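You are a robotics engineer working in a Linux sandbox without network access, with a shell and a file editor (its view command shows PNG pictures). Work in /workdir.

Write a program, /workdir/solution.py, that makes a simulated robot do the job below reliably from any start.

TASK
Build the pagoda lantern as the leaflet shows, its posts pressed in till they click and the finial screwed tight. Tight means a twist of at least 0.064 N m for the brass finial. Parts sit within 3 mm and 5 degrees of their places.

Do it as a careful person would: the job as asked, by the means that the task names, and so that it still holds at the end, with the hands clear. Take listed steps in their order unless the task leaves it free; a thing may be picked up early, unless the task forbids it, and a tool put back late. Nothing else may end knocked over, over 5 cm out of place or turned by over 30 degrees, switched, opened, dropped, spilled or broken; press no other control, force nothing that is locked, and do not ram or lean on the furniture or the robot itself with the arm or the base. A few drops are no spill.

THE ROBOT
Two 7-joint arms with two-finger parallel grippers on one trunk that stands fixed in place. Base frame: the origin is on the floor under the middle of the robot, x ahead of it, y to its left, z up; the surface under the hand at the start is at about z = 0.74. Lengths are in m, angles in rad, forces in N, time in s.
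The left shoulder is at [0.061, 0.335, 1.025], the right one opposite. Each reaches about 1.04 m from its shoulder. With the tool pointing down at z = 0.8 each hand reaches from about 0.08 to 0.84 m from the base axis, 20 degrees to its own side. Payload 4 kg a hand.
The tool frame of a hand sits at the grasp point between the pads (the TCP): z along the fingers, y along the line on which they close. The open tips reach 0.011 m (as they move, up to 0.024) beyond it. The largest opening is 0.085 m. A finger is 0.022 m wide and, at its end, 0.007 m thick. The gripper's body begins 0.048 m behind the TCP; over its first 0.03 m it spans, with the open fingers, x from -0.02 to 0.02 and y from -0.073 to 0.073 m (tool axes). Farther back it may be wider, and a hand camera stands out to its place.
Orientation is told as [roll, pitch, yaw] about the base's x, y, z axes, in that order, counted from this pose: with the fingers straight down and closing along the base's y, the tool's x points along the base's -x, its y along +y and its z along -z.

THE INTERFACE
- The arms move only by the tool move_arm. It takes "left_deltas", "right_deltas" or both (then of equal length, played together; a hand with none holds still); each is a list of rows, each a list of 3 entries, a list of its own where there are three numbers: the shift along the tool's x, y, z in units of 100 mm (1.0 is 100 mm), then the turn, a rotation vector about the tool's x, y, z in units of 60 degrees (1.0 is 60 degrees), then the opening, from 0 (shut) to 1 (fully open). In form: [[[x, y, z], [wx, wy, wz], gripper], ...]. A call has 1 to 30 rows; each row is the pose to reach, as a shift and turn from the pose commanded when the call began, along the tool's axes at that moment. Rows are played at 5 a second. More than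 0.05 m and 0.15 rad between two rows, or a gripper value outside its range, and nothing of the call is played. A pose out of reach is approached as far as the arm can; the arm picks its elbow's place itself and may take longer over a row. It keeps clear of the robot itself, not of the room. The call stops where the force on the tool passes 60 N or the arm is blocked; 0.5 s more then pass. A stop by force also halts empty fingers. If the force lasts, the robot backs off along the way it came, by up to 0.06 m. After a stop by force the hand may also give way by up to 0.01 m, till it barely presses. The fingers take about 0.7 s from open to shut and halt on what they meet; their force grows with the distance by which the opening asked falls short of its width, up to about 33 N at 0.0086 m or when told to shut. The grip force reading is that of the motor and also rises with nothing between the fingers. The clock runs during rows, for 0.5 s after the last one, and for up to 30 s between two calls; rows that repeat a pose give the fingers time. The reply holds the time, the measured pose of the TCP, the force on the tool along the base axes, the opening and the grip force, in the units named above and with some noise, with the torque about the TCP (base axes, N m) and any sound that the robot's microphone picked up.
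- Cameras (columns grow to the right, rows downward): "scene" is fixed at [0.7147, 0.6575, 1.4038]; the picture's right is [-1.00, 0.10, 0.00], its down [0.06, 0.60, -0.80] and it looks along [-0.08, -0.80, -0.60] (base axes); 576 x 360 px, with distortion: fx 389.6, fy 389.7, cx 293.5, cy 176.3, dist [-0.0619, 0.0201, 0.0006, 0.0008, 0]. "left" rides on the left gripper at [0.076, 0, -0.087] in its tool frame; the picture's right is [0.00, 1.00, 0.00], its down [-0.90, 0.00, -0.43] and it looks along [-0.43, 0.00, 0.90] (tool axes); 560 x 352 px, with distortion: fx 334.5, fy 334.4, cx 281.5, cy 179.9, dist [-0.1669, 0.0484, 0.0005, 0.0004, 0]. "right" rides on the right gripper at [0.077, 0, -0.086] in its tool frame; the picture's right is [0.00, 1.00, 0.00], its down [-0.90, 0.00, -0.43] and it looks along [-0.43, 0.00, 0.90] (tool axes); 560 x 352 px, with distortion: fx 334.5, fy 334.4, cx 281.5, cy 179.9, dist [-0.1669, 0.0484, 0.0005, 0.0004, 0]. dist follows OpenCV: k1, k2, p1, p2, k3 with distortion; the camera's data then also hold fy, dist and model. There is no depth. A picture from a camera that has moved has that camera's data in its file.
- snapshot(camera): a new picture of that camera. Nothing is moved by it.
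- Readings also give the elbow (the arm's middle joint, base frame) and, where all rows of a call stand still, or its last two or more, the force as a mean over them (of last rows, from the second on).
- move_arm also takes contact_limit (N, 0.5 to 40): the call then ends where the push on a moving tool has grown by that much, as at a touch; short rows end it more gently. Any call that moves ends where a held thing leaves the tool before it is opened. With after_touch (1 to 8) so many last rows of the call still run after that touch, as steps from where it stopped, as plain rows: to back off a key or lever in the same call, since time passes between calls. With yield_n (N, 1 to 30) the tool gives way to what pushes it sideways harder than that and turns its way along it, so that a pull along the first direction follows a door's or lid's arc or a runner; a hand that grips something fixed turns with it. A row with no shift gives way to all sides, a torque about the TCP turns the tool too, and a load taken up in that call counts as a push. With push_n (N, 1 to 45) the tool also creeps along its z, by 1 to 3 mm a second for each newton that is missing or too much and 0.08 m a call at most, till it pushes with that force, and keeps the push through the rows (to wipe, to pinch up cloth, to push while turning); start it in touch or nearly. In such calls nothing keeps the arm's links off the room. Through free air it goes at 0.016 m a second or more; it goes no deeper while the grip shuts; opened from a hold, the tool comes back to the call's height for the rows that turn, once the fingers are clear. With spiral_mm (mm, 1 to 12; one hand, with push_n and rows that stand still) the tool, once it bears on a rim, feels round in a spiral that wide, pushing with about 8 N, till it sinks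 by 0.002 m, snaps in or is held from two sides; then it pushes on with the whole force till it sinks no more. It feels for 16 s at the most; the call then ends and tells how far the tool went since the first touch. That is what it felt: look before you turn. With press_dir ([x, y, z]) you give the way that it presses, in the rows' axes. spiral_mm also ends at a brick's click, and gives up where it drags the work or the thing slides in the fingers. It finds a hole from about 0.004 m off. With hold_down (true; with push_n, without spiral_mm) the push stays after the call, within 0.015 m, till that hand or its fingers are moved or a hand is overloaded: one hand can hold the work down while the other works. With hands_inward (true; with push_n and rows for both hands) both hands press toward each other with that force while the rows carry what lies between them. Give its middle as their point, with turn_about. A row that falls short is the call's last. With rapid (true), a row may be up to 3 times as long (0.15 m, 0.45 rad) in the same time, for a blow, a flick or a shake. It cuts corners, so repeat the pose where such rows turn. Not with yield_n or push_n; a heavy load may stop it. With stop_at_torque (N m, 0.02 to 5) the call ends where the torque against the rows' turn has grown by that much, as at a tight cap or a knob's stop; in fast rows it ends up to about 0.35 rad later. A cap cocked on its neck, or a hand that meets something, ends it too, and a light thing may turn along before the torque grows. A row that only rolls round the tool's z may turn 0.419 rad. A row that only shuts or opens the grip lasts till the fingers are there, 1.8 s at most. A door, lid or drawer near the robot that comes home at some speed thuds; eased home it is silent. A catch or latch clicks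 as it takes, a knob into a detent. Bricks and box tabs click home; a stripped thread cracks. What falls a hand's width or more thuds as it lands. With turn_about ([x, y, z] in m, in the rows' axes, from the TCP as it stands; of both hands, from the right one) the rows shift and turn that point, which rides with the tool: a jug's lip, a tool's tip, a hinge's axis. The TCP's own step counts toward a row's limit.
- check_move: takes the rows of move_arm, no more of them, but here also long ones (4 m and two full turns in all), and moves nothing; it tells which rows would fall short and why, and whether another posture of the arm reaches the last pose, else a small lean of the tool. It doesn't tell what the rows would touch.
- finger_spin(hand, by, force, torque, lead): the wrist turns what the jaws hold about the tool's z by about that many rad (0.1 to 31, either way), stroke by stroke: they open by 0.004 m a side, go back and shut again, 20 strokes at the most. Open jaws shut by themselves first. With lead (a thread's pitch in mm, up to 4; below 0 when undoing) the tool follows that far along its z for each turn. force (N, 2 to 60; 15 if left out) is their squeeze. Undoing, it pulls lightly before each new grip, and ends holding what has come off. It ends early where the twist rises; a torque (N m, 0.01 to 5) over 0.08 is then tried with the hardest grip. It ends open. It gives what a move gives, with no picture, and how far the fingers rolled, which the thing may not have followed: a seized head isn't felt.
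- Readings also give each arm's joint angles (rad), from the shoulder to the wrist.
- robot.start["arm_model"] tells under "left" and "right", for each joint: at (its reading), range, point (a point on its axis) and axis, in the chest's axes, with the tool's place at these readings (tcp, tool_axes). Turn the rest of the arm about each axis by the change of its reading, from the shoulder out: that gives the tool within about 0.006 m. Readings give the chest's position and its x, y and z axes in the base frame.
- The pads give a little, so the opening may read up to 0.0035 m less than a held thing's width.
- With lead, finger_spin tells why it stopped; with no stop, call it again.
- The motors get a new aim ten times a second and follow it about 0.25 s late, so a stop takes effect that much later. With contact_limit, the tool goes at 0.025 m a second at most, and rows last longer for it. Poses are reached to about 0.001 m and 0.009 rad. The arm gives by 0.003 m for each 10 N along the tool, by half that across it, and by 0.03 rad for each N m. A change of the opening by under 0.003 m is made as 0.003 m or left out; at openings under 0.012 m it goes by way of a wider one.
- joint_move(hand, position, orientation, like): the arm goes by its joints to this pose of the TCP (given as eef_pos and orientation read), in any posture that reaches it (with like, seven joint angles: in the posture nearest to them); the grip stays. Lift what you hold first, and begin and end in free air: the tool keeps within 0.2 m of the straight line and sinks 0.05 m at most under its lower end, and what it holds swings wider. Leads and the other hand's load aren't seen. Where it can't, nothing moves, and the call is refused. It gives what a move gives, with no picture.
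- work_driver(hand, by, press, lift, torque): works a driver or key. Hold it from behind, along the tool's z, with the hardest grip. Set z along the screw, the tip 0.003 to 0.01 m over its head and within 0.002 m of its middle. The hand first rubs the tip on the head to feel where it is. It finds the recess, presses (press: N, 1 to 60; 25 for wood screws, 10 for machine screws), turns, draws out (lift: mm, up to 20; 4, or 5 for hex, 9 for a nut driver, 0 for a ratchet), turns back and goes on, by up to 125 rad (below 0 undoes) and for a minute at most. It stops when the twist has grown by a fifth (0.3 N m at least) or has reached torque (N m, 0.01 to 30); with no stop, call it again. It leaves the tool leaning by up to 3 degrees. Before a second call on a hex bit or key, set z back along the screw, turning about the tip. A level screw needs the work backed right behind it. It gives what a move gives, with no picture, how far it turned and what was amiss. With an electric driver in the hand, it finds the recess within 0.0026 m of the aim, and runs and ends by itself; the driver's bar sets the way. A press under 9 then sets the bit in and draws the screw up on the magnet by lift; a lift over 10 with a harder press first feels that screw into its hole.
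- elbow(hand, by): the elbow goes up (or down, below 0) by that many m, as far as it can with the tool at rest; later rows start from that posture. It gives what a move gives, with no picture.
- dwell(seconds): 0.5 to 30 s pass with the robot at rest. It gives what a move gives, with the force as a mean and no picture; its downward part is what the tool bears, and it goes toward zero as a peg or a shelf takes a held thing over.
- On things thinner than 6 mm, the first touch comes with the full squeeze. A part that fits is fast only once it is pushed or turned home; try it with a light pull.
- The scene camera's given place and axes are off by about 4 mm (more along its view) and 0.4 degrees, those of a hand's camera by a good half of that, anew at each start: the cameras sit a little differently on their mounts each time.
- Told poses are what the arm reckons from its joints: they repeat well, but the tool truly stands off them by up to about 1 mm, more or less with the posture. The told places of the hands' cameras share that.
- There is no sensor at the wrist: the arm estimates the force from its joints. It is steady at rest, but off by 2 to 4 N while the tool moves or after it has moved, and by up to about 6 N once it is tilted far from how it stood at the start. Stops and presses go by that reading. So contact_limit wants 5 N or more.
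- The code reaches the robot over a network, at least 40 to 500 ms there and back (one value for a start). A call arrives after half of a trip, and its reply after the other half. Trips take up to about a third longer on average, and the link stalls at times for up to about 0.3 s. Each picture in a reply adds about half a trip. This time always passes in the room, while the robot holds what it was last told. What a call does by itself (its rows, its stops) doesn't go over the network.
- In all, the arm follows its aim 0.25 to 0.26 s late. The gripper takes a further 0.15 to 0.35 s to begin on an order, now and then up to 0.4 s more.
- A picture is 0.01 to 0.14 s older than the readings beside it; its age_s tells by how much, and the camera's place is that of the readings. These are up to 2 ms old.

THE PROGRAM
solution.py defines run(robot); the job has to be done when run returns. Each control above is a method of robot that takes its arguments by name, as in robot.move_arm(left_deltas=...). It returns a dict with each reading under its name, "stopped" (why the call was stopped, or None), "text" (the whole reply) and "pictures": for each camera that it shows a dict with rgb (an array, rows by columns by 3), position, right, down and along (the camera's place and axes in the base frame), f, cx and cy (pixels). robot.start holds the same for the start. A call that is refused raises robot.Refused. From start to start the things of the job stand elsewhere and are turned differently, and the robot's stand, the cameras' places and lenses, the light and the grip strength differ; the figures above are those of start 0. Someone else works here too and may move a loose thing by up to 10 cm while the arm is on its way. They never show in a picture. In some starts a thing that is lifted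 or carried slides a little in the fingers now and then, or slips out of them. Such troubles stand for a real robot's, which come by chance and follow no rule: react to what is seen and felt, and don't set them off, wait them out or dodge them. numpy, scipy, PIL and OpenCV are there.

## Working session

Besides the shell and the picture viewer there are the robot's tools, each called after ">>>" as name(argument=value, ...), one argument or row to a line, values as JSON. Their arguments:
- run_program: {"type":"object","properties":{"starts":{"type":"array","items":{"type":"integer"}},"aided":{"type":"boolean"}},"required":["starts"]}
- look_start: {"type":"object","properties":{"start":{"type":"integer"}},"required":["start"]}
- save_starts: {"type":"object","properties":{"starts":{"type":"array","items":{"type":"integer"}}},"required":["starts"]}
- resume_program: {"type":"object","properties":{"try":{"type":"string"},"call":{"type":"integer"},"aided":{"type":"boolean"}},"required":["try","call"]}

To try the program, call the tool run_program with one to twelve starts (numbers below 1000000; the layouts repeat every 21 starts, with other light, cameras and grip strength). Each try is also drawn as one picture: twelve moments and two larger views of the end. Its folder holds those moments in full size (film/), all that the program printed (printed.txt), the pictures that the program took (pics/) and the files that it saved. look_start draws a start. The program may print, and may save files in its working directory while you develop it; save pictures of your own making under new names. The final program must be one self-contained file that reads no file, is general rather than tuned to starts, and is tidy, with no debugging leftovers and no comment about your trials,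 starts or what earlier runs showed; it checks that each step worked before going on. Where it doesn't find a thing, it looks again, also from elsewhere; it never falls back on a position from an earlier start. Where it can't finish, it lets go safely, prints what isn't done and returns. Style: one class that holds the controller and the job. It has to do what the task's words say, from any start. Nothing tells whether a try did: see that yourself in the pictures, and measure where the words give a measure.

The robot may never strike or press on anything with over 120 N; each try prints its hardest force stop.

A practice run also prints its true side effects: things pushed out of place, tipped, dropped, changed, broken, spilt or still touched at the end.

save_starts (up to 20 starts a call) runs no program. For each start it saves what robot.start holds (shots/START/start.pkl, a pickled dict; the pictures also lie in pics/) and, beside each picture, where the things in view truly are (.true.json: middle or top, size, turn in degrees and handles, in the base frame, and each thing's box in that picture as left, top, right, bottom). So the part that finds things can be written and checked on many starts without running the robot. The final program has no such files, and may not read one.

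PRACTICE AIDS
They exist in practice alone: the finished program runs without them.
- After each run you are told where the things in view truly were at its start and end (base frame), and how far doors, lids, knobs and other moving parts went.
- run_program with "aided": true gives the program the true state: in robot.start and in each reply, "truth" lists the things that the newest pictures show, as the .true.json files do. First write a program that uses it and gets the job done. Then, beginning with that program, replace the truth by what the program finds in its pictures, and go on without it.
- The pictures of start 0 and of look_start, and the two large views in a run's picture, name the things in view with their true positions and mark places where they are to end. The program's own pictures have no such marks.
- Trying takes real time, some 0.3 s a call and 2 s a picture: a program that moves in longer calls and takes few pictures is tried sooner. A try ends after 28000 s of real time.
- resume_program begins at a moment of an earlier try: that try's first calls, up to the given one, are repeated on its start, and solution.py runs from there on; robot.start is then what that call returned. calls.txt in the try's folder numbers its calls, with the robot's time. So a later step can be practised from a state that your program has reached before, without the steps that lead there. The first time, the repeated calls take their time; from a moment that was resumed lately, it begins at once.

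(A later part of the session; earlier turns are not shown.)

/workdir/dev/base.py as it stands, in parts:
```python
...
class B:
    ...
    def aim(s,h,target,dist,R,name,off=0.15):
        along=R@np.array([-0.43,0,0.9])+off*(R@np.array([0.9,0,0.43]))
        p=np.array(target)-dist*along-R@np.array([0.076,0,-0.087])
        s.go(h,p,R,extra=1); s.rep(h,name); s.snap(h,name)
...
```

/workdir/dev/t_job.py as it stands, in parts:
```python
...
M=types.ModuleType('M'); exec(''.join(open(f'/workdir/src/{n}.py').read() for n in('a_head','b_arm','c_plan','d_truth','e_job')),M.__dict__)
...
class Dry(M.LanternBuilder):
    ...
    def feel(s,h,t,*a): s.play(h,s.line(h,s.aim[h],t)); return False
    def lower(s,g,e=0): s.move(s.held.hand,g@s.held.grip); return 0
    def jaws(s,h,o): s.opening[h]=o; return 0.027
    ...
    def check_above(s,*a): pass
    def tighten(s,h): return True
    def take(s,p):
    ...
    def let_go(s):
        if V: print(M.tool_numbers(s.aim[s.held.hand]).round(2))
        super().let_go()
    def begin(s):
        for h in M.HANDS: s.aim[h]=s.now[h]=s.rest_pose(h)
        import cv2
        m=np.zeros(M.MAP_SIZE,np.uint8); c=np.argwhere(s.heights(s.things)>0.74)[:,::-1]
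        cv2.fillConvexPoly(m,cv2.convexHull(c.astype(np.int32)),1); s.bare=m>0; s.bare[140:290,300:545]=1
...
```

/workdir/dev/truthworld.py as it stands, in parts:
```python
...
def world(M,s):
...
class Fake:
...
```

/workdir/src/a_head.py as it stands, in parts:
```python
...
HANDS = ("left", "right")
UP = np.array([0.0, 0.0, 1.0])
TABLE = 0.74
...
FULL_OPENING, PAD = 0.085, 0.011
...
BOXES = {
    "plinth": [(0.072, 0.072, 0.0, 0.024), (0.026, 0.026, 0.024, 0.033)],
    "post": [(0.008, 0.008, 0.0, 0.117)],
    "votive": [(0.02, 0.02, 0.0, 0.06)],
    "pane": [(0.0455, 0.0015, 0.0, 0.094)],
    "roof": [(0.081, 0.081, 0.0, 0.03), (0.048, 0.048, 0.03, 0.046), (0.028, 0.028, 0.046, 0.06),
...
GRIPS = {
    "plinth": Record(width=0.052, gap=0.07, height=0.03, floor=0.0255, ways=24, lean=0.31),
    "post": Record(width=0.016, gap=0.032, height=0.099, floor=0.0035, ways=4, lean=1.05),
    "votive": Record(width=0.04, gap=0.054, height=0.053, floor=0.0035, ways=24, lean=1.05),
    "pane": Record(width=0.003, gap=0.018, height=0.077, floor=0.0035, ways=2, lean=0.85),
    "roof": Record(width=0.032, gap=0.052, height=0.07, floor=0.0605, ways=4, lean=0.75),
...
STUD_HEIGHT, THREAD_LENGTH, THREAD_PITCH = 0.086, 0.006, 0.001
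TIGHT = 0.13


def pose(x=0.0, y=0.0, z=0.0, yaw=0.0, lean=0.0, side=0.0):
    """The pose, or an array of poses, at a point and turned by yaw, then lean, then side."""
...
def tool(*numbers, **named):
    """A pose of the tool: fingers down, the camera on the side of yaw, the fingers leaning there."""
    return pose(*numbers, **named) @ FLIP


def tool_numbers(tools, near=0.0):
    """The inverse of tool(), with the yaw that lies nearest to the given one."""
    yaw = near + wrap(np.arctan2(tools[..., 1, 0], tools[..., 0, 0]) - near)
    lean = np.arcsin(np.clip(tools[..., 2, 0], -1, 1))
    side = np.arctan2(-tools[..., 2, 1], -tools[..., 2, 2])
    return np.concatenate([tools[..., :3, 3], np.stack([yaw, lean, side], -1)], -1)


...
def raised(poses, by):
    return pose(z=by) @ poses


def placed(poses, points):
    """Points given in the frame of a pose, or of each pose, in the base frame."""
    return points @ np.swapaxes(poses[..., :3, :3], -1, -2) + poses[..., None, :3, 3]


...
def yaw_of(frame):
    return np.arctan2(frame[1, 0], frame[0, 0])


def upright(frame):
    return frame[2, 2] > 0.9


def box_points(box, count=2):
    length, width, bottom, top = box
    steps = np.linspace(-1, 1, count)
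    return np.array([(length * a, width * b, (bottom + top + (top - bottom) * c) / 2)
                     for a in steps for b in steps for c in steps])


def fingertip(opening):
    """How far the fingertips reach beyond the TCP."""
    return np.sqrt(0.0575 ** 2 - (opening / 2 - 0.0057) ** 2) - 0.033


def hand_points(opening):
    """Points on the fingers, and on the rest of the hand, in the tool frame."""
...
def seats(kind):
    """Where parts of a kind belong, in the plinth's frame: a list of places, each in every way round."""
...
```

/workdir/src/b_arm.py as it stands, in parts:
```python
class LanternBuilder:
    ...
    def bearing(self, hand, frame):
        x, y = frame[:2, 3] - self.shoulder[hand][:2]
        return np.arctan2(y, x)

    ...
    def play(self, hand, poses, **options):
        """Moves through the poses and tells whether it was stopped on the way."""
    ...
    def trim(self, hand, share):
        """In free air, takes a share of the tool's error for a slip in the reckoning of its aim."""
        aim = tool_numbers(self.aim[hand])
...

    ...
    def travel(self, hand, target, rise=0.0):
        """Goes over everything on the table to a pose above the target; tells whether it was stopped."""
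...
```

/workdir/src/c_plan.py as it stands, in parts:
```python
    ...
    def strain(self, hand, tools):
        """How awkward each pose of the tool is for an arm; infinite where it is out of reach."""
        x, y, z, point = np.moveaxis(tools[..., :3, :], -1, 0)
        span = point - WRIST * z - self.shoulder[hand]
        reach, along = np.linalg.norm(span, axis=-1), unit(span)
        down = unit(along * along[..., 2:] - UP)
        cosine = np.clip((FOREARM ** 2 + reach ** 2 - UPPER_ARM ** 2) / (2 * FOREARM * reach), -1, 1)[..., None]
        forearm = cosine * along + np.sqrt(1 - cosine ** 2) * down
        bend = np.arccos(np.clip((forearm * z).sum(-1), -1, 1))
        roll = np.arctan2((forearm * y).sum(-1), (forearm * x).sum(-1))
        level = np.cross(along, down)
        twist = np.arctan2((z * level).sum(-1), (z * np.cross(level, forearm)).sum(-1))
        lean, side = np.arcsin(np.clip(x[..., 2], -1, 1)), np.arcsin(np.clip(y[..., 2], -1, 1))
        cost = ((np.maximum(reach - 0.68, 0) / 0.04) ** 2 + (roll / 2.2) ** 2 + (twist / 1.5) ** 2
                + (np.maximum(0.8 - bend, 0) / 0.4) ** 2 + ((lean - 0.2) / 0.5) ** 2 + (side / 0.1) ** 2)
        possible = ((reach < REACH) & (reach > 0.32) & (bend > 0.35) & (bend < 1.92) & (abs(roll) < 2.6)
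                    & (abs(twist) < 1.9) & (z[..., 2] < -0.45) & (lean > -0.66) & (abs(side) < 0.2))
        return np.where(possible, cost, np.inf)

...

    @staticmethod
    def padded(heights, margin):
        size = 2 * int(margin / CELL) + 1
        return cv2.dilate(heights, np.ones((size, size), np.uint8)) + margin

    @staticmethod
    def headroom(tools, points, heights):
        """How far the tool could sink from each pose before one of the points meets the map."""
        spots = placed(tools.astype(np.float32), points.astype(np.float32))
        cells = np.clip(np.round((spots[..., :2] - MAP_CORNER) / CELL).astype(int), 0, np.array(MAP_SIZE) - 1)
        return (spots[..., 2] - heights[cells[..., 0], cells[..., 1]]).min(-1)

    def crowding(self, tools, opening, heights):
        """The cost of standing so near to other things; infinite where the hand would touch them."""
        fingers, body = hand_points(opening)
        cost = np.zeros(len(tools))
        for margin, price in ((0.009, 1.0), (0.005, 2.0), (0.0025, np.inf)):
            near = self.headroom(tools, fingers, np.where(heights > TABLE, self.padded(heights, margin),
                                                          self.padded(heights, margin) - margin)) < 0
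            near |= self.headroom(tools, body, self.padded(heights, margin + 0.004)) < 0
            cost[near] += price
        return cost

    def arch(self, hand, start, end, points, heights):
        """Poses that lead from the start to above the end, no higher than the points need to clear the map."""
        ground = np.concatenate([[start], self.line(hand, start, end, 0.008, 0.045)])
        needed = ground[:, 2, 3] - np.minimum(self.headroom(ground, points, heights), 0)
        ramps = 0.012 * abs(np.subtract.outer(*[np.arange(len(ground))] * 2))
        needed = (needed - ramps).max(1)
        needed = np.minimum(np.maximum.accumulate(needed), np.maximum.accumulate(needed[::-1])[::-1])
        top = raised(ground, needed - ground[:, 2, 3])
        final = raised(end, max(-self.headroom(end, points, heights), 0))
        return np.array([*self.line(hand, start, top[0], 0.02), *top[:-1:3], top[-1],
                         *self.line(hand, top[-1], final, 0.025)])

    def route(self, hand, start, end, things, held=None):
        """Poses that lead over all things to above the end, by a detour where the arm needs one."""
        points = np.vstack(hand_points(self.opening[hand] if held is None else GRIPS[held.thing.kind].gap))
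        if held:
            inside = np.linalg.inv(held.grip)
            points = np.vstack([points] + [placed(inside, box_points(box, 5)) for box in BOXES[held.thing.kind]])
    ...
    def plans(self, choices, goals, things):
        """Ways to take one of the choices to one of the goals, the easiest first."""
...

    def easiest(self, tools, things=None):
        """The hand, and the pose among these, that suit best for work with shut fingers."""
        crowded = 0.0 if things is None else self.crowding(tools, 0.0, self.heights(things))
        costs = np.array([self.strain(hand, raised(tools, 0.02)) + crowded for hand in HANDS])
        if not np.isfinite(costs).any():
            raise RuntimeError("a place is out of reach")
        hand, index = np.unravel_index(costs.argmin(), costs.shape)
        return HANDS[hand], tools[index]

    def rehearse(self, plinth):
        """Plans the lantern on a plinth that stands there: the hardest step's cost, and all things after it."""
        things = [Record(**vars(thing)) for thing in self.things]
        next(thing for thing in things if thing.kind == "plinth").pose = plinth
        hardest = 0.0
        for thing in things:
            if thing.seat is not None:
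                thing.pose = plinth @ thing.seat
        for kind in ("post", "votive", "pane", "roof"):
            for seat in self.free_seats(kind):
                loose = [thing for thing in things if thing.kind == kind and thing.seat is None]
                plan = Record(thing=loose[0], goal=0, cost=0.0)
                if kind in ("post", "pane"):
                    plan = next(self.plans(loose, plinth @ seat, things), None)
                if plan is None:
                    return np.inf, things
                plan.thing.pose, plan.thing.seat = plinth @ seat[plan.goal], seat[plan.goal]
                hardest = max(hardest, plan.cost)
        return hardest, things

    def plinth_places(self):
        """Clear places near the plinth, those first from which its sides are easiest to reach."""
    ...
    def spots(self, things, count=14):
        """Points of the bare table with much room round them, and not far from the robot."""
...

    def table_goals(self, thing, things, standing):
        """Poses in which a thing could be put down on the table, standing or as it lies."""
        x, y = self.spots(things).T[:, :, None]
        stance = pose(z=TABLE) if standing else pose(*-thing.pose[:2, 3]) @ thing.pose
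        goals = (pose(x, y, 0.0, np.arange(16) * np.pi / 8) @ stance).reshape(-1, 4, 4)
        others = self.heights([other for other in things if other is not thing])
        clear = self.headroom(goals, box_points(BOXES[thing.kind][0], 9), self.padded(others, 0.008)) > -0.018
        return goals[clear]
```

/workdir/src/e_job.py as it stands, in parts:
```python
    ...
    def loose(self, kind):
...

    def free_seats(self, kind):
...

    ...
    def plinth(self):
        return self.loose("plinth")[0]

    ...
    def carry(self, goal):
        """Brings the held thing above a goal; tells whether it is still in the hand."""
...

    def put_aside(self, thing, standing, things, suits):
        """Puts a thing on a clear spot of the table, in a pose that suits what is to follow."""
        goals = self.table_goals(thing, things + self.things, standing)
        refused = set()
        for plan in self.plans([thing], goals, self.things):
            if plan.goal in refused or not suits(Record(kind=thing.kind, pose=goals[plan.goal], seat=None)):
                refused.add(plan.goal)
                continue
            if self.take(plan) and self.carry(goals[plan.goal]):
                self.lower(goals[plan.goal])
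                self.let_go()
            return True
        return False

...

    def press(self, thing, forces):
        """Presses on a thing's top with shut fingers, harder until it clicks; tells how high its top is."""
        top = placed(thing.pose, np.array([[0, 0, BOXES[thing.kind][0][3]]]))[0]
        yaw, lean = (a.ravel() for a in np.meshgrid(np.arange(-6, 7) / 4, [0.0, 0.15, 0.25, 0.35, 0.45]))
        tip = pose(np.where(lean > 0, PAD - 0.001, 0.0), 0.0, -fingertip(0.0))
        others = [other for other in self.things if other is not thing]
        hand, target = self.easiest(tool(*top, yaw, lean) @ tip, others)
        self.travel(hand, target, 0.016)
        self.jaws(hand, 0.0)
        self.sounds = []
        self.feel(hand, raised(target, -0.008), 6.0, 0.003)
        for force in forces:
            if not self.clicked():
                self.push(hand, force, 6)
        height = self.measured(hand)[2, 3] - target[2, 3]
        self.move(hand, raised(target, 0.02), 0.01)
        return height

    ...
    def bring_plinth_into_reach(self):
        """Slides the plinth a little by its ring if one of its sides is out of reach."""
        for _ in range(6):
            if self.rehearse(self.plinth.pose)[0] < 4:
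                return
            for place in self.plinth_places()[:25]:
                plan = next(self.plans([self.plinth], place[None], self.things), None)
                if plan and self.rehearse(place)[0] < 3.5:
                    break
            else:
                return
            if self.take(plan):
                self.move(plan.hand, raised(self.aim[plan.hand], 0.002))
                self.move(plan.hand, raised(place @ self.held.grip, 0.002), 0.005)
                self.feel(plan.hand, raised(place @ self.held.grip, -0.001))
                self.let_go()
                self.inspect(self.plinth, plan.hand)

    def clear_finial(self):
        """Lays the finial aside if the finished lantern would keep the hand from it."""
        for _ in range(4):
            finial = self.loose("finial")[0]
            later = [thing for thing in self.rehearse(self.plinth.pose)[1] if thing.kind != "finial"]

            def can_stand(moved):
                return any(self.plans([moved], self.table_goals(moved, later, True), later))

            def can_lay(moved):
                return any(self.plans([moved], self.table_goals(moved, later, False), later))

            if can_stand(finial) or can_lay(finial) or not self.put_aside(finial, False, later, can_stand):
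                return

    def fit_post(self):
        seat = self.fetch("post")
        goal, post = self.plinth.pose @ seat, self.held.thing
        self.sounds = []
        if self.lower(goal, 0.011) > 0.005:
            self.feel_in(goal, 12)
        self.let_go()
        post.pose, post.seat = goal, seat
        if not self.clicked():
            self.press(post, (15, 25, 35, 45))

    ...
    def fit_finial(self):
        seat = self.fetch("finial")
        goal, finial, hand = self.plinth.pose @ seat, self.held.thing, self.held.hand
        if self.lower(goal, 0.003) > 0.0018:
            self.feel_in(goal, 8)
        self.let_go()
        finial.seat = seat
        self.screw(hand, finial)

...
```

```bash
cd /workdir && python3 - <<'EOF'
s=open('src/c_plan.py').read()
i=s.index('    def crowding('); j=s.index('    def arch(')
s=s[:i]+'''    def crowding(self, tools, opening, things):
        """The cost of standing so near to the things; infinite where the hand would touch them."""
        fingers, body = hand_points(opening)
        heights = self.heights(things)
        cost = np.zeros(len(tools))
        for margin, price in ((0.0025, np.inf), (0.005, 2.0), (0.009, 1.0)):
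            fine, wide = self.padded(heights, margin), self.padded(heights, margin + 0.004)
            fine[fine < TABLE + margin + 0.001] = TABLE + 0.002
            open_yet = np.flatnonzero(cost == 0)
            for part in np.array_split(open_yet, len(open_yet) // 2000 + 1):
                near = np.minimum(self.headroom(tools[part], fingers, fine), self.headroom(tools[part], body, wide))
                cost[part[near < 0]] = price
        return cost

'''+s[j:]
i=s.index('    @staticmethod\n    def grips'); j=s.index('    def easiest(')
s=s[:i]+'''    @staticmethod
    def grips(kind, stance):
        """Poses of the tool that would hold a thing that stands or lies like this, in the thing's frame."""
        rule = GRIPS[kind]
        ways, leans = np.meshgrid(np.arange(rule.ways) * 2 * np.pi / rule.ways, np.arange(-31, 32) / 10)
        tip = fingertip(rule.width)
        tools = stance @ tool(z=rule.height, yaw=ways.ravel(), lean=leans.ravel()) @ pose(z=PAD - tip)
        tools = tools[(tools[:, 2, 2] < -np.cos(rule.lean)) & (abs(tools[:, 2, 1]) < 0.2) & (tools[:, 2, 0] > -0.6)]
        corners = box_points((PAD, rule.gap / 2 + 0.007, tip, tip))
        lowest = placed(tools, corners)[..., 2].min(-1)
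        return np.linalg.inv(stance) @ raised(tools, np.maximum(TABLE + rule.floor - lowest, 0))

    def handling(self, kind, poses, grips, things):
        """The cost of holding a thing among other things, for each hand, pose of the thing and grip."""
        tools = poses[:, None] @ grips
        cost = np.array([self.strain(hand, tools) + self.strain(hand, raised(tools, 0.06)) for hand in HANDS]) / 2
        usable = np.isfinite(cost).any(0)
        cost[:, usable] += self.crowding(tools[usable], GRIPS[kind].gap, things)
        return cost

    def onward(self, kind, poses, goals, later, things):
        """The least cost of moving a thing from each of these poses to a goal, with the goal's later cost."""
        if not len(poses) or not len(goals):
            return np.full(len(poses), np.inf)
        grips = self.grips(kind, poses[0])
        putting = (self.handling(kind, goals, grips, things) + later[:, None]).min(1)
        usable = np.isfinite(putting).any(0)
        cost = self.handling(kind, poses, grips[usable], things) + putting[:, None, usable]
        return cost.min((0, 2), initial=np.inf)

    def plan(self, choices, goals, things, later=None):
        """The easiest way to take one of the choices to one of the goals, or None."""
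        options = []
        for thing in choices:
            others = [other for other in things if other is not thing]
            grips = self.grips(thing.kind, thing.pose)
            taking = self.handling(thing.kind, thing.pose[None], grips, others)
            usable = np.isfinite(taking).any((0, 1))
            grips = grips[usable]
            cost = taking[..., usable] + self.handling(thing.kind, goals, grips, others)
            if later is not None:
                cost += later[:, None]
            for index in np.argsort(cost, axis=None)[:min(60, np.isfinite(cost).sum())]:
                hand, goal, grip = np.unravel_index(index, cost.shape)
                options.append(Record(cost=cost[hand, goal, grip], hand=HANDS[hand], thing=thing, others=others,
                                      goal=goal, grip=grips[grip]))
        for plan in sorted(options, key=lambda option: option.cost):
            take, put = plan.thing.pose @ plan.grip, goals[plan.goal] @ plan.grip
            if np.isfinite(self.strain(plan.hand, self.route(plan.hand, take, put, plan.others, plan))).all():
                return plan
        return None

'''+s[j:]
s=s.replace("self.crowding(tools, 0.0, self.heights(things))","self.crowding(tools, 0.0, things)").replace("next(self.plans(loose, plinth @ seat, things), None)","self.plan(loose, plinth @ seat, things)")
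i=s.index('    def table_goals(')
s=s[:i]+'''    def stopovers(self, thing, goals, others):
        """Poses on the table by way of which a thing can get to the goals among others, and the cost from each."""
        around = others + [other for other in self.things if other is not thing]
        x, y = self.spots(around).T[:, :, None]
        floor = self.padded(self.heights(around), 0.008)

        def spread(stance):
            poses = (pose(x, y, 0.0, np.arange(16) * np.pi / 8) @ stance).reshape(-1, 4, 4)
            return poses, self.headroom(poses, box_points(BOXES[thing.kind][0], 9), floor) > -0.018

        poses, clear = spread(pose(z=TABLE))
        if GRIPS[thing.kind].ways > 4:
            cost = np.repeat(self.onward(thing.kind, poses[::16], goals, np.zeros(len(goals)), others), 16)
        else:
            cost = self.onward(thing.kind, poses, goals, np.zeros(len(goals)), others)
        usable = clear & np.isfinite(cost)
        poses, cost = poses[usable], cost[usable] + STOPOVER
        if upright(thing.pose):
            return poses, cost
        lying, clear = spread(pose(*-thing.pose[:2, 3]) @ thing.pose)
        further = self.onward(thing.kind, lying[clear], poses, cost, others) + STOPOVER
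        usable = np.isfinite(further)
        return np.concatenate([poses, lying[clear][usable]]), np.concatenate([cost, further[usable]])

'''
open('src/c_plan.py','w').write(s)

s=open('src/e_job.py').read()
i=s.index('    def put_aside('); j=s.index('    def press(')
s=s[:i]+'''    def put_aside(self, thing, stopovers, later):
        """Puts a thing down at the stopover that costs least in all; tells whether there is a way."""
        plan = self.plan([thing], stopovers, self.things, later)
        if plan and self.take(plan) and self.carry(stopovers[plan.goal]):
            self.lower(stopovers[plan.goal])
            self.let_go()
        return plan is not None

    def fetch(self, kind):
        """Brings a part above a free seat of its kind, by way of the table if need be, and tells that seat."""
        for _ in range(12):
            options = np.concatenate(self.free_seats(kind))
            goals = self.plinth.pose @ options
            plan = self.plan([thing for thing in self.loose(kind) if upright(thing.pose)], goals, self.things)
            if plan is None or (plan.cost > STOPOVER + 1 and kind == "votive"):
                thing = self.loose(kind)[0]
                others = [other for other in self.things if other is not thing]
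                if self.put_aside(thing, *self.stopovers(thing, goals, others)):
                    continue
            if plan is None:
                raise RuntimeError(f"the hands can't bring the {kind} to its place")
            if self.take(plan) and self.carry(goals[plan.goal]):
                self.check_above(options[plan.goal])
                return options[plan.goal]
        raise RuntimeError(f"no {kind} could be fetched")

'''+s[j:]
i=s.index('    def clear_finial('); j=s.index('    def fit_post(')
s=s[:i]+'''    def clear_finial(self):
        """Lays the finial aside beforehand if the finished lantern would be in the way of the hand."""
        for _ in range(3):
            finial = self.loose("finial")[0]
            later = [thing for thing in self.rehearse(self.plinth.pose)[1] if thing.kind != "finial"]
            stopovers, cost = self.stopovers(finial, self.plinth.pose @ seats("finial")[0], later)
            waiting = self.plan([finial], stopovers, later, cost)
            now = self.plan([finial], stopovers, self.things, cost)
            if upright(finial.pose) or now is None or (waiting and waiting.cost < now.cost + 1):
                return
            self.put_aside(finial, stopovers, cost)

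'''+s[j:]
s=s.replace("next(self.plans([self.plinth], place[None], self.things), None)","self.plan([self.plinth], place[None], self.things)")
i=s.index('        self.screw(hand, finial)'); j=s.index('    def tighten(')
s=s[:i]+'''        self.screw(finial)

    def screw(self, finial):
        """Runs the finial down in strokes about its own axis, for which the tool may lean, and tightens it."""
        rule, stroke = GRIPS["finial"], 1.05
        hand = min(HANDS, key=lambda hand: np.linalg.norm(finial.pose[:3, 3] - self.shoulder[hand]))
        middle, turned = self.bearing(hand, finial.pose), 0.0

        def grip(yaw, lean):
            sunk = min(turned * THREAD_PITCH / (2 * np.pi), THREAD_LENGTH)
            point = finial.pose[:3, 3] + (rule.height - sunk) * UP
            return tool(*point, middle + yaw, lean) @ pose(z=PAD - fingertip(rule.width))

        def least_lean(yaws, rise):
            for lean in np.arange(13) / 20:
                if np.isfinite(self.strain(hand, raised(grip(yaws, lean), rise))).all():
                    return lean
            raise RuntimeError("the finial is out of reach")

        def turn(yaw, lean, **options):
            now = tool_numbers(self.aim[hand], middle)[3:5] - (middle, 0)
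            count = int(np.hypot(yaw - now[0], lean - now[1]) / 0.13) + 1
            return self.play(hand, grip(*np.linspace(now, (yaw, lean), count + 1)[1:].T), **options)

        lean = max(least_lean(np.array([-stroke, stroke]), 0.01), least_lean(0.0, 0.05))
        self.opening[hand] = rule.gap
        self.travel(hand, grip(0.0, lean), 0.045)
        self.feel(hand, grip(0.0, lean), 7.0)
        for _ in range(40):
            turn(stroke, lean)
            self.trim(hand, 0.5)
            if self.jaws(hand, 0.021) < 0.0235:
                raise RuntimeError("the finial is off its stud")
            stopped = turn(-stroke, lean, stop_at_torque=0.15)
            turned += stroke - (tool_numbers(self.aim[hand], middle)[3] - middle)
            self.jaws(hand, rule.gap)
            if turned > 2 * np.pi * (THREAD_LENGTH / THREAD_PITCH - (0.5 if stopped else -0.1)):
                turn(0.0, least_lean(0.0, 0.0))
                if self.tighten(hand) and self.tighten(hand):
                    turn(0.0, lean)
                    return
        raise RuntimeError("the finial doesn't come tight")

'''+s[j:]
s=s.replace('goal, finial, hand = self.plinth.pose @ seat, self.held.thing, self.held.hand','goal, finial = self.plinth.pose @ seat, self.held.thing')
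open('src/e_job.py','w').write(s)
s=open('src/a_head.py').read()
s=s.replace("TIGHT = 0.13\n","TIGHT = 0.13\nSTOPOVER = 3.0\n")
open('src/a_head.py','w').write(s)
EOF
sed -i "s/_wrap('put_aside'.*/_wrap('put_aside',lambda s,r,t,*a:'%s -> %s %s up %.2f'%(t.kind,r,t.pose[:3,3].round(3),t.pose[2,2]))/" dev/log.py
python3 dev/t_job.py
```

```text
0 posR:0.0 posR:0.1 posR:0.1 posR:0.5 votL:3.1 panL:1.1 panL:1.3 panL:1.3 panR:3.3 rooR:0.2 finR:10.9 finR:0.1 | moved 0mm 0.00 rows 1836 6s
1 finL:12.6 posR:0.1 posR:0.1 posL:0.1 posR:0.2 votL:4.1 votL:0.2 panL:0.2 panL:0.2 panL:0.3 panL:0.5 rooR:0.3 finL:8.9 finR:0.0 | moved 0mm 0.00 rows 2073 8s
2 finL:20.6 posR:0.1 posR:0.1 posR:0.2 posL:0.3 votL:0.2 panL:1.2 panR:1.3 panL:1.3 panL:2.5 rooR:0.2 finL:9.3 finL:0.1 | moved 0mm 0.00 rows 1979 7s
3 finR:13.8 posR:0.1 posR:0.1 posR:0.2 posR:0.5 votL:0.4 panL:1.1 panL:1.2 panL:1.4 panL:1.4 rooR:0.3 finL:2.6 | moved 0mm 0.00 rows 1866 7s
Not finished: the hands can't bring the pane to its place
4 posL:0.4 posL:0.8 posL:1.0 posR:2.3 votL:0.4 panL:0.1 panL:0.3 panL:0.5 | moved 0mm 0.00 rows 819 16s
5 pliL:0.0 posR:0.1 posR:0.1 posL:0.3 posR:0.5 votL:1.2 panL:1.2 panL:1.2 panR:1.7 panL:1.9 rooR:0.2 finR:9.4 finL:0.1 | moved 15mm 0.15 rows 2034 13s
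6 finR:12.1 posL:0.1 posL:0.1 posL:0.2 posR:0.3 votL:0.4 panL:0.1 panL:0.1 panL:0.5 panL:0.5 rooR:0.7 finR:1.5 | moved 0mm 0.00 rows 1871 6s
7 finL:15.5 posR:0.1 posL:0.2 posR:0.2 posL:0.4 votL:0.1 panL:1.1 panL:1.2 panL:1.3 panL:2.2 rooR:0.5 finL:9.1 finL:0.0 | moved 0mm 0.00 rows 1990 6s
8 pliR:0.0 finR:9.7 posR:0.2 posR:0.5 posR:0.6 posR:2.4 votL:5.3 votL:2.1 panL:1.3 panR:1.5 panL:1.6 panR:3.2 rooR:0.6 finL:0.6 | moved 1mm -0.30 rows 2127 10s
9 posL:0.1 posR:0.1 posR:0.2 posR:0.2 votL:0.1 panL:1.1 panL:1.2 panL:1.4 panL:1.5 rooR:0.3 finL:13.0 finL:9.1 finL:0.0 | moved 0mm 0.00 rows 1867 5s
10 finL:13.2 posR:0.1 posR:0.2 posR:0.2 posL:0.6 votL:0.2 panL:0.1 panL:0.1 panL:0.5 panR:0.6 rooR:0.2 finL:9.4 finL:0.2 | moved 0mm 0.00 rows 1994 6s
11 posR:0.1 posR:0.1 posR:0.2 posL:0.6 votL:3.9 votR:0.2 panL:0.1 panL:0.1 panL:0.4 panL:0.7 rooR:0.6 finL:13.3 finL:0.0 | moved 0mm 0.00 rows 1929 5s
12 posR:0.0 posR:0.1 posR:0.1 posR:0.5 votL:4.8 votL:0.2 panL:1.1 panL:1.2 panL:1.3 panL:1.9 rooR:0.5 finR:8.9 finL:0.0 | moved 0mm 0.00 rows 1908 4s
13 finL:12.6 posR:0.1 posR:0.1 posR:0.1 posR:0.2 votL:3.3 panL:0.2 panR:0.2 panL:0.3 panR:0.5 rooR:0.1 finL:0.2 | moved 0mm 0.00 rows 2024 9s
14 pliL:0.0 finL:9.0 posR:0.1 posL:0.2 posR:0.3 posL:1.0 votL:3.7 panL:1.2 panL:1.2 panL:1.8 panL:2.0 rooR:0.7 finL:0.1 | moved 15mm 0.45 rows 1933 7s
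15 finL:12.2 posR:0.1 posL:0.1 posL:0.2 posL:0.3 votL:0.1 panL:0.1 panL:0.2 panL:0.4 panL:0.7 rooR:0.8 finL:1.2 | moved 0mm 0.00 rows 1848 7s
16 finR:14.4 posR:0.1 posR:0.1 posR:0.2 posR:0.2 votL:4.7 votR:0.2 panL:0.2 panR:0.2 panL:0.3 panR:0.6 rooR:0.1 finL:9.6 finR:0.0 | moved 0mm 0.00 rows 2209 7s
17 finR:24.5 posR:0.1 posL:0.1 posR:0.2 posR:0.2 votL:0.2 panL:0.1 panL:0.2 panL:0.3 panR:0.9 rooR:0.1 finL:12.0 finL:0.1 | moved 0mm 0.00 rows 1986 5s
18 finL:15.0 posR:0.1 posR:0.1 posR:0.1 posR:0.2 votL:3.0 panR:1.1 panL:1.2 panL:1.3 panL:1.5 rooR:0.0 finL:9.1 finL:0.1 | moved 0mm 0.00 rows 2059 7s
19 pliL:0.0 posR:0.1 posL:0.1 posL:0.3 posL:0.3 votL:6.1 votL:0.5 panL:1.1 panL:1.1 panL:1.3 panL:1.4 rooR:0.9 finR:9.1 finL:0.1 | moved 44mm 0.45 rows 1907 7s
```

```bash
cd /workdir && cat > dev/t_dbg.py <<'EOF'
import sys; sys.argv=sys.argv[:1]+['1']
exec(open('/workdir/dev/t_job.py').read().split('for i in map')[0])
for i in (4,):
    Dry.now={h:np.eye(4) for h in M.HANDS}; b=Dry(Fake(i)); b.log=[]; b.things=world(M,i); b.begin()
    for t in b.things: print(t.kind,t.pose[:3,3].round(3),round(M.yaw_of(t.pose),2))
    for p in b.plinth_places()[:14]:
        pl=b.plan([b.plinth],p[None],b.things); print((p[:2,3]-b.plinth.pose[:2,3]).round(3),round(M.yaw_of(p),2),pl and pl.cost,b.rehearse(p)[0])
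EOF
python3 dev/t_dbg.py
```

```text
plinth [0.765 0.21  0.74 ] 0.1
pane [0.599 0.325 0.746] -0.05
pane [0.596 0.275 0.746] -0.05
pane [0.593 0.225 0.746] -0.05
pane [0.59  0.175 0.746] -0.05
votive [ 0.569 -0.103  0.74 ] -0.56
roof [ 0.713 -0.008  0.74 ] -1.71
post [ 0.572 -0.182  0.75 ] -1.55
post [ 0.573 -0.242  0.75 ] -1.55
post [ 0.633 -0.241  0.75 ] -1.55
post [ 0.632 -0.181  0.75 ] -1.55
finial [0.571 0.07  0.752] -1.2
post block [ 0.602 -0.211  0.74 ] -1.55
pane block [0.595 0.25  0.74 ] -0.05
[ 0.007 -0.013] 0.55 0.03586931775330278 inf
[0.007 0.013] 0.55 0.03131416912592411 inf
[ 0.013 -0.008] 0.55 0.035056512344643506 inf
[0.013 0.008] 0.55 0.03191737480086435 inf
[0. 0.] 0.55 0.03399715450103568 inf
[0.015 0.   ] 0.55 0.034127185378634545 inf
[-0.007 -0.013] 0.55 0.03701799880936337 inf
[-0.007  0.013] 0.55 0.032131498962562725 inf
[ 0.    -0.015] 0.55 0.03682368072177771 inf
[0.    0.015] 0.55 0.03137717061282402 inf
[0.015 0.026] 0.55 0.028956847234588322 inf
[-0.013 -0.008] 0.4 0.02147134864279008 inf
[ 0.   -0.03] 0.55 0.039835277209457925 inf
[-0.013  0.008] 0.4 0.020614534625882364 inf
```

```bash
cd /workdir && cat >> dev/t_dbg.py <<'EOF'
    for p in b.plinth_places()[[0,4,11]]:
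        c,th=b.rehearse(p); print([(t.kind,t.pose[:2,3].round(3).tolist()) for t in th if t.seat is not None])
    p=b.plinth_places()[4]
    for seat in M.seats('post'):
        post=b.loose('post')[0]; g=b.grips('post',post.pose)
        tk=b.handling('post',post.pose[None],g,[t for t in b.things if t is not post]); pt=b.handling('post',p@seat,g,b.things)
        print((p@seat)[0,:2,3],(tk+pt).min((1,2)),pt.min((1,2)),tk.min((1,2)))
EOF
python3 dev/t_dbg.py | tail -7
```

```text
[('pane', [0.73, 0.171]), ('pane', [0.746, 0.24]), ('votive', [0.772, 0.197]), ('post', [0.789, 0.266]), ('post', [0.704, 0.213]), ('post', [0.841, 0.181]), ('post', [0.756, 0.128])]
[('pane', [0.739, 0.253]), ('pane', [0.722, 0.184]), ('votive', [0.765, 0.21]), ('post', [0.781, 0.279]), ('post', [0.696, 0.226]), ('post', [0.834, 0.194]), ('post', [0.749, 0.141])]
[('pane', [0.732, 0.248]), ('pane', [0.706, 0.183]), ('pane', [0.772, 0.157]), ('votive', [0.752, 0.202]), ('post', [0.778, 0.268]), ('post', [0.686, 0.229]), ('post', [0.818, 0.176]), ('post', [0.726, 0.137])]
[0.78116715 0.27883766] [0.47373167 6.50113974] [0.19219298 3.19783897] [0.28153869 0.06071934]
[0.69616234 0.22616715] [0.55190413 2.32369981] [0.16624535 0.75313384] [0.28153869 0.06071934]
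[0.74883285 0.14116234] [0.52496313 1.89654371] [0.24342443 0.60335207] [0.28153869 0.06071934]
[0.83383766 0.19383285] [1.60609442 5.11728062] [0.84337296 2.38054569] [0.28153869 0.06071934]
```

```bash
cd /workdir && cat >> dev/t_dbg.py <<'EOF'
    c,th=b.rehearse(p); np.set_printoptions(linewidth=200,precision=1,suppress=True)
    pane=[t for t in th if t.kind=='pane' and t.seat is None][0]; oth=[t for t in th if t is not pane]; g=b.grips('pane',pane.pose)
    print(M.tool_numbers(pane.pose@g)[:,3]);print(M.tool_numbers(pane.pose@g)[:,4]); print('take',b.handling('pane',pane.pose[None],g,oth)[0])
    for seat in M.seats('pane')[2:]:
        print((p@seat)[0,:2,3]*1000); print(b.handling('pane',p@seat,g,oth)[0]); print(b.crowding(p@seat[0]@g,0.018,oth)); print(b.strain('left',M.raised((p@seat)[:,None]@g,0.118)))
EOF
python3 dev/t_dbg.py | tail -15
```

```text
[-0.1  3.1 -0.1  3.1 -0.1  3.1 -0.1  3.1 -0.1  3.1 -0.1  3.1 -0.1  3.1 -0.1  3.1 -0.1  3.1 -0.1  3.1 -0.1  3.1 -0.1  3.1 -0.1  3.1 -0.1  3.1 -0.1  3.1]
[-0.6 -0.6 -0.5 -0.5 -0.4 -0.4 -0.3 -0.3 -0.2 -0.2 -0.1 -0.1  0.   0.   0.1  0.1  0.2  0.2  0.3  0.3  0.4  0.4  0.5  0.5  0.6  0.6  0.7  0.7  0.8  0.8]
take [[inf inf inf inf 3.5 inf 3.  inf 0.6 inf 0.4 inf 0.2 inf 0.  inf 0.1 inf 0.6 inf inf inf inf inf inf inf inf inf inf inf]]
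[791.3 167.5]
[[4.4 inf 3.9 inf 2.4 inf 2.4 inf inf inf inf inf inf inf inf inf inf inf inf 0.7 inf 0.5 inf 1.7 inf 2.2 inf inf inf inf]
 [inf 4.4 inf 3.9 inf 2.4 inf 2.4 inf inf inf inf inf inf inf inf inf inf 0.7 inf 0.5 inf 1.7 inf 2.2 inf inf inf inf inf]]
[ 1.  1.  1.  1.  0.  0.  0.  0.  0.  0.  0.  0.  0.  0.  0.  0.  0.  0.  0.  0.  0.  0.  1.  1.  1.  1. inf inf inf inf]
[[3.5 inf 3.  inf 2.9 inf inf inf inf inf inf inf inf inf inf inf inf inf inf inf inf 0.8 inf 0.7 inf 1.1 inf 1.6 inf 2.3]
 [inf 3.5 inf 3.  inf 2.9 inf inf inf inf inf inf inf inf inf inf inf inf inf inf 0.8 inf 0.7 inf 1.1 inf 1.6 inf 2.3 inf]]
[807.5 236.3]
[[inf 4.4 inf 3.8 inf 2.6 inf 2.8 inf inf inf inf inf inf inf inf inf inf 1.1 inf 0.7 inf 1.8 inf 2.2 inf inf inf inf inf]
 [4.4 inf 3.8 inf 2.6 inf 2.8 inf inf inf inf inf inf inf inf inf inf inf inf 1.1 inf 0.7 inf 1.8 inf 2.2 inf inf inf inf]]
[ 1.  1.  1.  1.  0.  0.  0.  0.  0.  0.  0.  0.  0.  0.  0.  0.  0.  0.  0.  0.  0.  0.  1.  1.  1.  1. inf inf inf inf]
[[inf 3.5 inf 3.2 inf 3.5 inf inf inf inf inf inf inf inf inf inf inf inf inf inf 1.5 inf 1.  inf 1.1 inf 1.6 inf 2.2 inf]
 [3.5 inf 3.2 inf 3.5 inf inf inf inf inf inf inf inf inf inf inf inf inf inf inf inf 1.5 inf 1.  inf 1.1 inf 1.6 inf 2.2]]
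```

```bash
cd /workdir && sed -i 's/(bend > 0.35)/(bend > 0.14)/' src/c_plan.py && sed -i 's/\[0\] < 3.5:/[0] < 4:/; s/pose)\[0\] < 4:/pose)[0] < 4.5:/' src/e_job.py && python3 dev/t_job.py 4 8 17 2>&1 | cut -c1-220
```

```text
plinth left [ 0.76  0.21  0.79 -0.42  0.2  -0.  ] -> [ 0.76  0.21  0.79  0.03  0.2  -0.  ]
post left [ 0.57 -0.18  0.86 -1.55  0.3  -0.  ] -> [ 0.78  0.28  0.86  0.55  0.3  -0.  ]
post left [ 0.57 -0.24  0.86 -1.55  0.4  -0.  ] -> [ 0.75  0.15  0.86 -1.02  0.4  -0.  ]
post left [ 0.63 -0.18  0.86  0.02  0.4  -0.  ] -> [ 0.69  0.22  0.86  0.55  0.4  -0.  ]
post left [ 0.63 -0.23  0.86 -1.55  0.6  -0.  ] -> [0.83 0.19 0.86 0.55 0.6  0.  ]
votive left [ 0.57 -0.1   0.8  -0.56  0.1  -0.  ] -> [0.76 0.21 0.83 0.55 0.1  0.  ]
pane left [ 0.6   0.33  0.84 -0.05  0.1  -0.  ] -> [0.74 0.25 0.85 0.55 0.1  0.  ]
pane left [ 0.59  0.28  0.84 -0.05  0.1  -0.  ] -> [ 0.72  0.18  0.85 -1.02  0.1  -0.  ]
pane left [ 0.58  0.18  0.84 -0.05  0.4   0.  ] -> [ 0.79  0.16  0.85  0.55  0.4  -0.  ]
pane left [ 0.59  0.23  0.84 -0.05  0.4  -0.  ] -> [ 0.8   0.24  0.85 -1.02  0.4  -0.  ]
roof left [ 0.71 -0.01  0.83 -0.14  0.3  -0.  ] -> [0.76 0.21 0.94 0.55 0.3  0.  ]
finial right [ 0.58  0.04  0.77 -1.2  -0.58 -0.  ] -> [ 0.65 -0.09  0.77  1.96  0.9  -0.  ]
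finial left [ 0.64 -0.07  0.77 -0.83  0.3   0.  ] -> [ 0.76  0.21  0.98 -0.14  0.3  -0.  ]
4 pliL:0.0 posL:0.5 posL:1.1 posL:1.2 posL:2.5 votL:1.7 panL:0.2 panL:0.3 panL:1.9 panL:2.3 rooL:0.5 finR:9.4 finL:0.2 | moved 1mm 0.45 rows 1886 6s
plinth right [ 0.71 -0.02  0.79  0.7   0.2  -0.  ] -> [ 0.71 -0.02  0.79  0.4   0.2  -0.  ]
finial right [ 0.59 -0.17  0.77  1.41 -0.58  0.  ] -> [ 0.61 -0.14  0.77 -1.18  0.9  -0.  ]
post right [ 0.62 -0.32  0.86 -0.12  0.2   0.  ] -> [ 0.64 -0.05  0.86  1.18  0.2   0.  ]
post right [ 0.63 -0.26  0.86 -0.12  0.3  -0.  ] -> [ 0.68  0.04  0.86  1.18  0.3  -0.  ]
post right [ 0.57 -0.25  0.86 -0.12  0.2  -0.  ] -> [ 0.73 -0.09  0.86 -0.39  0.2   0.  ]
post right [ 0.56 -0.32  0.86  1.45  0.5   0.  ] -> [ 0.77 -0.    0.86  1.18  0.5   0.  ]
votive left [ 0.8   0.12  0.8  -0.37  0.3  -0.  ] -> [ 0.77  0.27  0.8  -0.13  0.3   0.  ]
votive left [ 0.78  0.27  0.8  -0.13  0.2  -0.  ] -> [ 0.71 -0.02  0.83 -0.39  0.2   0.  ]
pane left [ 0.6   0.11  0.84  0.05  0.2  -0.  ] -> [ 0.73  0.02  0.85 -0.39  0.2   0.  ]
pane right [0.6  0.16 0.84 0.05 0.3  0.  ] -> [ 0.66 -0.01  0.85  1.18  0.3   0.  ]
pane left [0.6  0.21 0.84 0.05 0.3  0.  ] -> [ 0.69 -0.07  0.85 -0.39  0.3   0.  ]
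pane right [ 0.59  0.26  0.83  0.05  0.5  -0.  ] -> [ 0.75 -0.05  0.85  1.18  0.5   0.  ]
roof right [ 0.76 -0.22  0.83 -0.03  0.3  -0.  ] -> [ 0.71 -0.03  0.94  1.18  0.3   0.  ]
finial left [ 0.61 -0.15  0.77 -0.13  0.4  -0.  ] -> [ 0.71 -0.02  0.98 -0.39  0.4   0.  ]
8 pliR:0.0 finR:9.7 posR:0.2 posR:0.5 posR:0.6 posR:2.4 votL:5.3 votL:2.1 panL:1.3 panR:1.5 panL:1.6 panR:3.2 rooR:0.6 finL:0.6 | moved 1mm -0.30 rows 2127 7s
finial right [ 0.79 -0.06  0.77  1.33  0.61 -0.21] -> [ 0.73  0.24  0.77  1.33  0.61 -0.21]
post right [ 0.62 -0.22  0.86 -0.24  0.2  -0.  ] -> [ 0.69 -0.06  0.87  0.    0.2   0.  ]
post left [ 0.58 -0.15  0.86 -0.24  0.2  -0.  ] -> [ 0.69  0.04  0.87 -0.    0.2   0.  ]
post right [ 0.64 -0.16  0.86 -0.24  0.2  -0.  ] -> [ 0.59 -0.06  0.87 -0.    0.2  -0.  ]
post right [ 0.57 -0.21  0.86 -0.24  0.1  -0.  ] -> [ 0.59  0.04  0.87 -0.    0.1   0.  ]
votive left [ 0.69  0.15  0.8  -0.47  0.1  -0.  ] -> [ 0.64 -0.01  0.83  0.    0.1  -0.  ]
pane left [ 0.59  0.27  0.84 -0.05  0.1  -0.  ] -> [0.64 0.04 0.85 0.   0.1  0.  ]
pane left [ 0.58  0.12  0.84 -0.05  0.2  -0.  ] -> [ 0.64 -0.06  0.85  0.    0.2   0.  ]
pane left [ 0.58  0.22  0.84 -0.05  0.1  -0.  ] -> [ 0.59 -0.01  0.85 -1.57  0.1  -0.  ]
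pane right [ 0.58  0.17  0.84 -0.05  0.3  -0.  ] -> [ 0.69 -0.01  0.85  1.57  0.3   0.  ]
roof right [ 0.77 -0.21  0.83  0.09  0.2  -0.  ] -> [ 0.64 -0.01  0.94  0.    0.2   0.  ]
finial left [ 0.74  0.25  0.77  1.22 -0.38 -0.  ] -> [ 0.72  0.21  0.77 -1.57  1.1  -0.  ]
finial left [0.72 0.2  0.77 0.   0.2  0.  ] -> [ 0.64 -0.01  0.98 -0.52  0.2  -0.  ]
17 finR:24.5 posR:0.1 posL:0.1 posR:0.2 posR:0.2 votL:0.2 panL:0.1 panL:0.2 panL:0.3 panR:0.9 rooR:0.1 finL:11.4 finL:0.1 | moved 0mm 0.00 rows 1985 4s
```

```bash
cd /workdir && cat src/{a_head,b_arm,c_plan,d_truth,e_job}.py dev/log.py > solution.py && python3 -c "import solution"
```

```text
(no output)
```

>>> run_program(
  starts=[2,4],
  aided=true,
)

```text
start 2: the program crashed; ended at 18 s after 4 calls; force stops 0; side effects: none; picture: runs/015_start2/film.png
truly, at the start (base frame, m): lantern plinth middle [0.655, -0.021, 0.756], turned -84.0 degrees; fretwork pane middle [0.625, 0.258, 0.793], turned 6.0 degrees; fretwork pane middle [0.63, 0.208, 0.793], turned 6.0 degrees; fretwork pane middle [0.636, 0.159, 0.793], turned 6.0 degrees; fretwork pane middle [0.641, 0.109, 0.793], turned 6.0 degrees; pink votive middle [0.743, 0.214, 0.77], turned 68.0 degrees; pagoda roof middle [0.817, -0.225, 0.784], turned -78.0 degrees; grooved post middle [0.618, -0.154, 0.808], turned -105.0 degrees; grooved post middle [0.602, -0.212, 0.808], turned -105.0 degrees; grooved post middle [0.66, -0.228, 0.808], turned -105.0 degrees; grooved post middle [0.676, -0.17, 0.808], turned -105.0 degrees; brass finial middle [0.817, 0.001, 0.754], turned -147.0 degrees; pane block middle [0.633, 0.184, 0.753], turned -84.0 degrees; post block middle [0.639, -0.191, 0.751], turned -105.0 degrees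; drip pan middle [0.66, -0.438, 0.765], turned -90.0 degrees; drip pan middle [0.66, -0.525, 0.765], turned -90.0 degrees
truly, at the end (base frame, m): lantern plinth middle [0.655, -0.021, 0.756], turned -84.0 degrees; fretwork pane middle [0.625, 0.258, 0.793], turned 6.0 degrees; fretwork pane middle [0.63, 0.208, 0.793], turned 6.0 degrees; fretwork pane middle [0.636, 0.159, 0.793], turned 6.0 degrees; fretwork pane middle [0.641, 0.109, 0.793], turned 6.0 degrees; pink votive middle [0.743, 0.214, 0.77], turned 68.0 degrees; pagoda roof middle [0.817, -0.225, 0.784], turned -78.0 degrees; grooved post middle [0.618, -0.154, 0.808], turned -105.0 degrees; grooved post middle [0.602, -0.212, 0.808], turned -105.0 degrees; grooved post middle [0.66, -0.228, 0.808], turned -105.0 degrees; grooved post middle [0.676, -0.17, 0.808], turned -105.0 degrees; brass finial middle [0.817, 0.001, 0.754], turned -147.0 degrees; drip pan middle [0.66, -0.438, 0.765], turned -90.0 degrees; drip pan middle [0.66, -0.525, 0.765], turned -90.0 degrees; pane block middle [0.633, 0.184, 0.753], turned -84.0 degrees; drip pan middle [0.66, -0.612, 0.765], turned -90.0 degrees
[[-0.323, 0.243, -0.012, 1.649, -0.065, 1.063, 0.337], [-0.36, 0.241, -0.054, 1.655, -0.056, 1.059, 0.332]]
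SURVEY 14.1
  17.4 call move_arm ["left joints allow a turn about the tool's z of: [3.84, -3.84]"]
Traceback (most recent call last):
  File "solution.py", line 812, in run
    LanternBuilder(robot).build()
    ~~~~~~~~~~~~~~~~~~~~~~~~~~~^^
  File "solution.py", line 799, in build
    self.begin()
    ~~~~~~~~~~^^
  File "solution.py", line 526, in begin
    self.survey()
    ~~~~~~~~~~~^^
  File "solution.py", line 511, in survey
    for t in self.look(hand).truth:
             ~~~~~~~~~^^^^^^
  File "solution.py", line 482, in look
    pickle.dump(dict(hand=hand,pic=v.pic,truth=v.truth,tool=self.measured(hand),opening=self.reading[hand+'_opening'],time=r['time_s'],
                                                                                                                           ~^^^^^^^^^^
KeyError: 'time_s'

start 4: the program crashed; ended at 18 s after 4 calls; force stops 0; side effects: none; picture: runs/015_start4/film.png
truly, at the start (base frame, m): lantern plinth middle [0.765, 0.21, 0.756], turned 6.0 degrees; fretwork pane middle [0.599, 0.325, 0.793], turned -3.0 degrees; fretwork pane middle [0.596, 0.275, 0.793], turned -3.0 degrees; fretwork pane middle [0.593, 0.225, 0.793], turned -3.0 degrees; fretwork pane middle [0.59, 0.175, 0.793], turned -3.0 degrees; pink votive middle [0.569, -0.103, 0.77], turned -32.0 degrees; pagoda roof middle [0.713, -0.008, 0.784], turned -98.0 degrees; grooved post middle [0.572, -0.182, 0.808], turned -89.0 degrees; grooved post middle [0.573, -0.242, 0.808], turned -89.0 degrees; grooved post middle [0.633, -0.241, 0.808], turned -89.0 degrees; grooved post middle [0.632, -0.181, 0.808], turned -89.0 degrees; brass finial middle [0.578, 0.051, 0.754], turned 111.0 degrees; post block middle [0.602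, -0.211, 0.751], turned -89.0 degrees; pane block middle [0.595, 0.25, 0.753], turned -93.0 degrees; drip pan middle [0.61, -0.338, 0.765], turned -90.0 degrees; drip pan middle [0.61, -0.425, 0.765], turned -90.0 degrees
truly, at the end (base frame, m): lantern plinth middle [0.765, 0.21, 0.756], turned 6.0 degrees; fretwork pane middle [0.599, 0.325, 0.793], turned -3.0 degrees; fretwork pane middle [0.596, 0.275, 0.793], turned -3.0 degrees; fretwork pane middle [0.593, 0.225, 0.793], turned -3.0 degrees; fretwork pane middle [0.59, 0.175, 0.793], turned -3.0 degrees; pink votive middle [0.569, -0.103, 0.77], turned -32.0 degrees; pagoda roof middle [0.713, -0.008, 0.784], turned -98.0 degrees; grooved post middle [0.572, -0.182, 0.808], turned -89.0 degrees; grooved post middle [0.573, -0.242, 0.808], turned -89.0 degrees; grooved post middle [0.633, -0.241, 0.808], turned -89.0 degrees; grooved post middle [0.632, -0.181, 0.808], turned -89.0 degrees; brass finial middle [0.578, 0.051, 0.754], turned 111.0 degrees; drip pan middle [0.61, -0.425, 0.765], turned -90.0 degrees; drip pan middle [0.61, -0.512, 0.765], turned -90.0 degrees; drip pan middle [0.61, -0.338, 0.765], turned -90.0 degrees; pane block middle [0.595, 0.25, 0.753], turned -93.0 degrees
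[[-0.34, 0.243, -0.037, 1.653, -0.052, 1.058, 0.332], [-0.356, 0.241, -0.047, 1.655, -0.058, 1.058, 0.335]]
SURVEY 14.4
  17.8 call move_arm ["left joints allow a turn about the tool's z of: [3.84, -3.84]"]
Traceback (most recent call last):
  File "solution.py", line 812, in run
    LanternBuilder(robot).build()
    ~~~~~~~~~~~~~~~~~~~~~~~~~~~^^
  File "solution.py", line 799, in build
    self.begin()
    ~~~~~~~~~~^^
  File "solution.py", line 526, in begin
    self.survey()
    ~~~~~~~~~~~^^
  File "solution.py", line 511, in survey
    for t in self.look(hand).truth:
             ~~~~~~~~~^^^^^^
  File "solution.py", line 482, in look
    pickle.dump(dict(hand=hand,pic=v.pic,truth=v.truth,tool=self.measured(hand),opening=self.reading[hand+'_opening'],time=r['time_s'],
                                                                                                                           ~^^^^^^^^^^
KeyError: 'time_s'
```

```bash
cd /workdir; for R in $(ls -d runs/*|tail -2); do echo == $R; cut -c1-210 $R/printed.txt | head -70; done
```

```text
== runs/015_start2
[[-0.323, 0.243, -0.012, 1.649, -0.065, 1.063, 0.337], [-0.36, 0.241, -0.054, 1.655, -0.056, 1.059, 0.332]]
SURVEY 14.1
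  17.4 call move_arm ["left joints allow a turn about the tool's z of: [3.84, -3.84]"]
Traceback (most recent call last):
  File "solution.py", line 812, in run
    LanternBuilder(robot).build()
    ~~~~~~~~~~~~~~~~~~~~~~~~~~~^^
  File "solution.py", line 799, in build
    self.begin()
    ~~~~~~~~~~^^
  File "solution.py", line 526, in begin
    self.survey()
    ~~~~~~~~~~~^^
  File "solution.py", line 511, in survey
    for t in self.look(hand).truth:
             ~~~~~~~~~^^^^^^
  File "solution.py", line 482, in look
    pickle.dump(dict(hand=hand,pic=v.pic,truth=v.truth,tool=self.measured(hand),opening=self.reading[hand+'_opening'],time=r['time_s'],
                                                                                                                           ~^^^^^^^^^^
KeyError: 'time_s'
== runs/015_start4
[[-0.34, 0.243, -0.037, 1.653, -0.052, 1.058, 0.332], [-0.356, 0.241, -0.047, 1.655, -0.058, 1.058, 0.335]]
SURVEY 14.4
  17.8 call move_arm ["left joints allow a turn about the tool's z of: [3.84, -3.84]"]
Traceback (most recent call last):
  File "solution.py", line 812, in run
    LanternBuilder(robot).build()
    ~~~~~~~~~~~~~~~~~~~~~~~~~~~^^
  File "solution.py", line 799, in build
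    self.begin()
    ~~~~~~~~~~^^
  File "solution.py", line 526, in begin
    self.survey()
    ~~~~~~~~~~~^^
  File "solution.py", line 511, in survey
    for t in self.look(hand).truth:
             ~~~~~~~~~^^^^^^
  File "solution.py", line 482, in look
    pickle.dump(dict(hand=hand,pic=v.pic,truth=v.truth,tool=self.measured(hand),opening=self.reading[hand+'_opening'],time=r['time_s'],
                                                                                                                           ~^^^^^^^^^^
KeyError: 'time_s'
```

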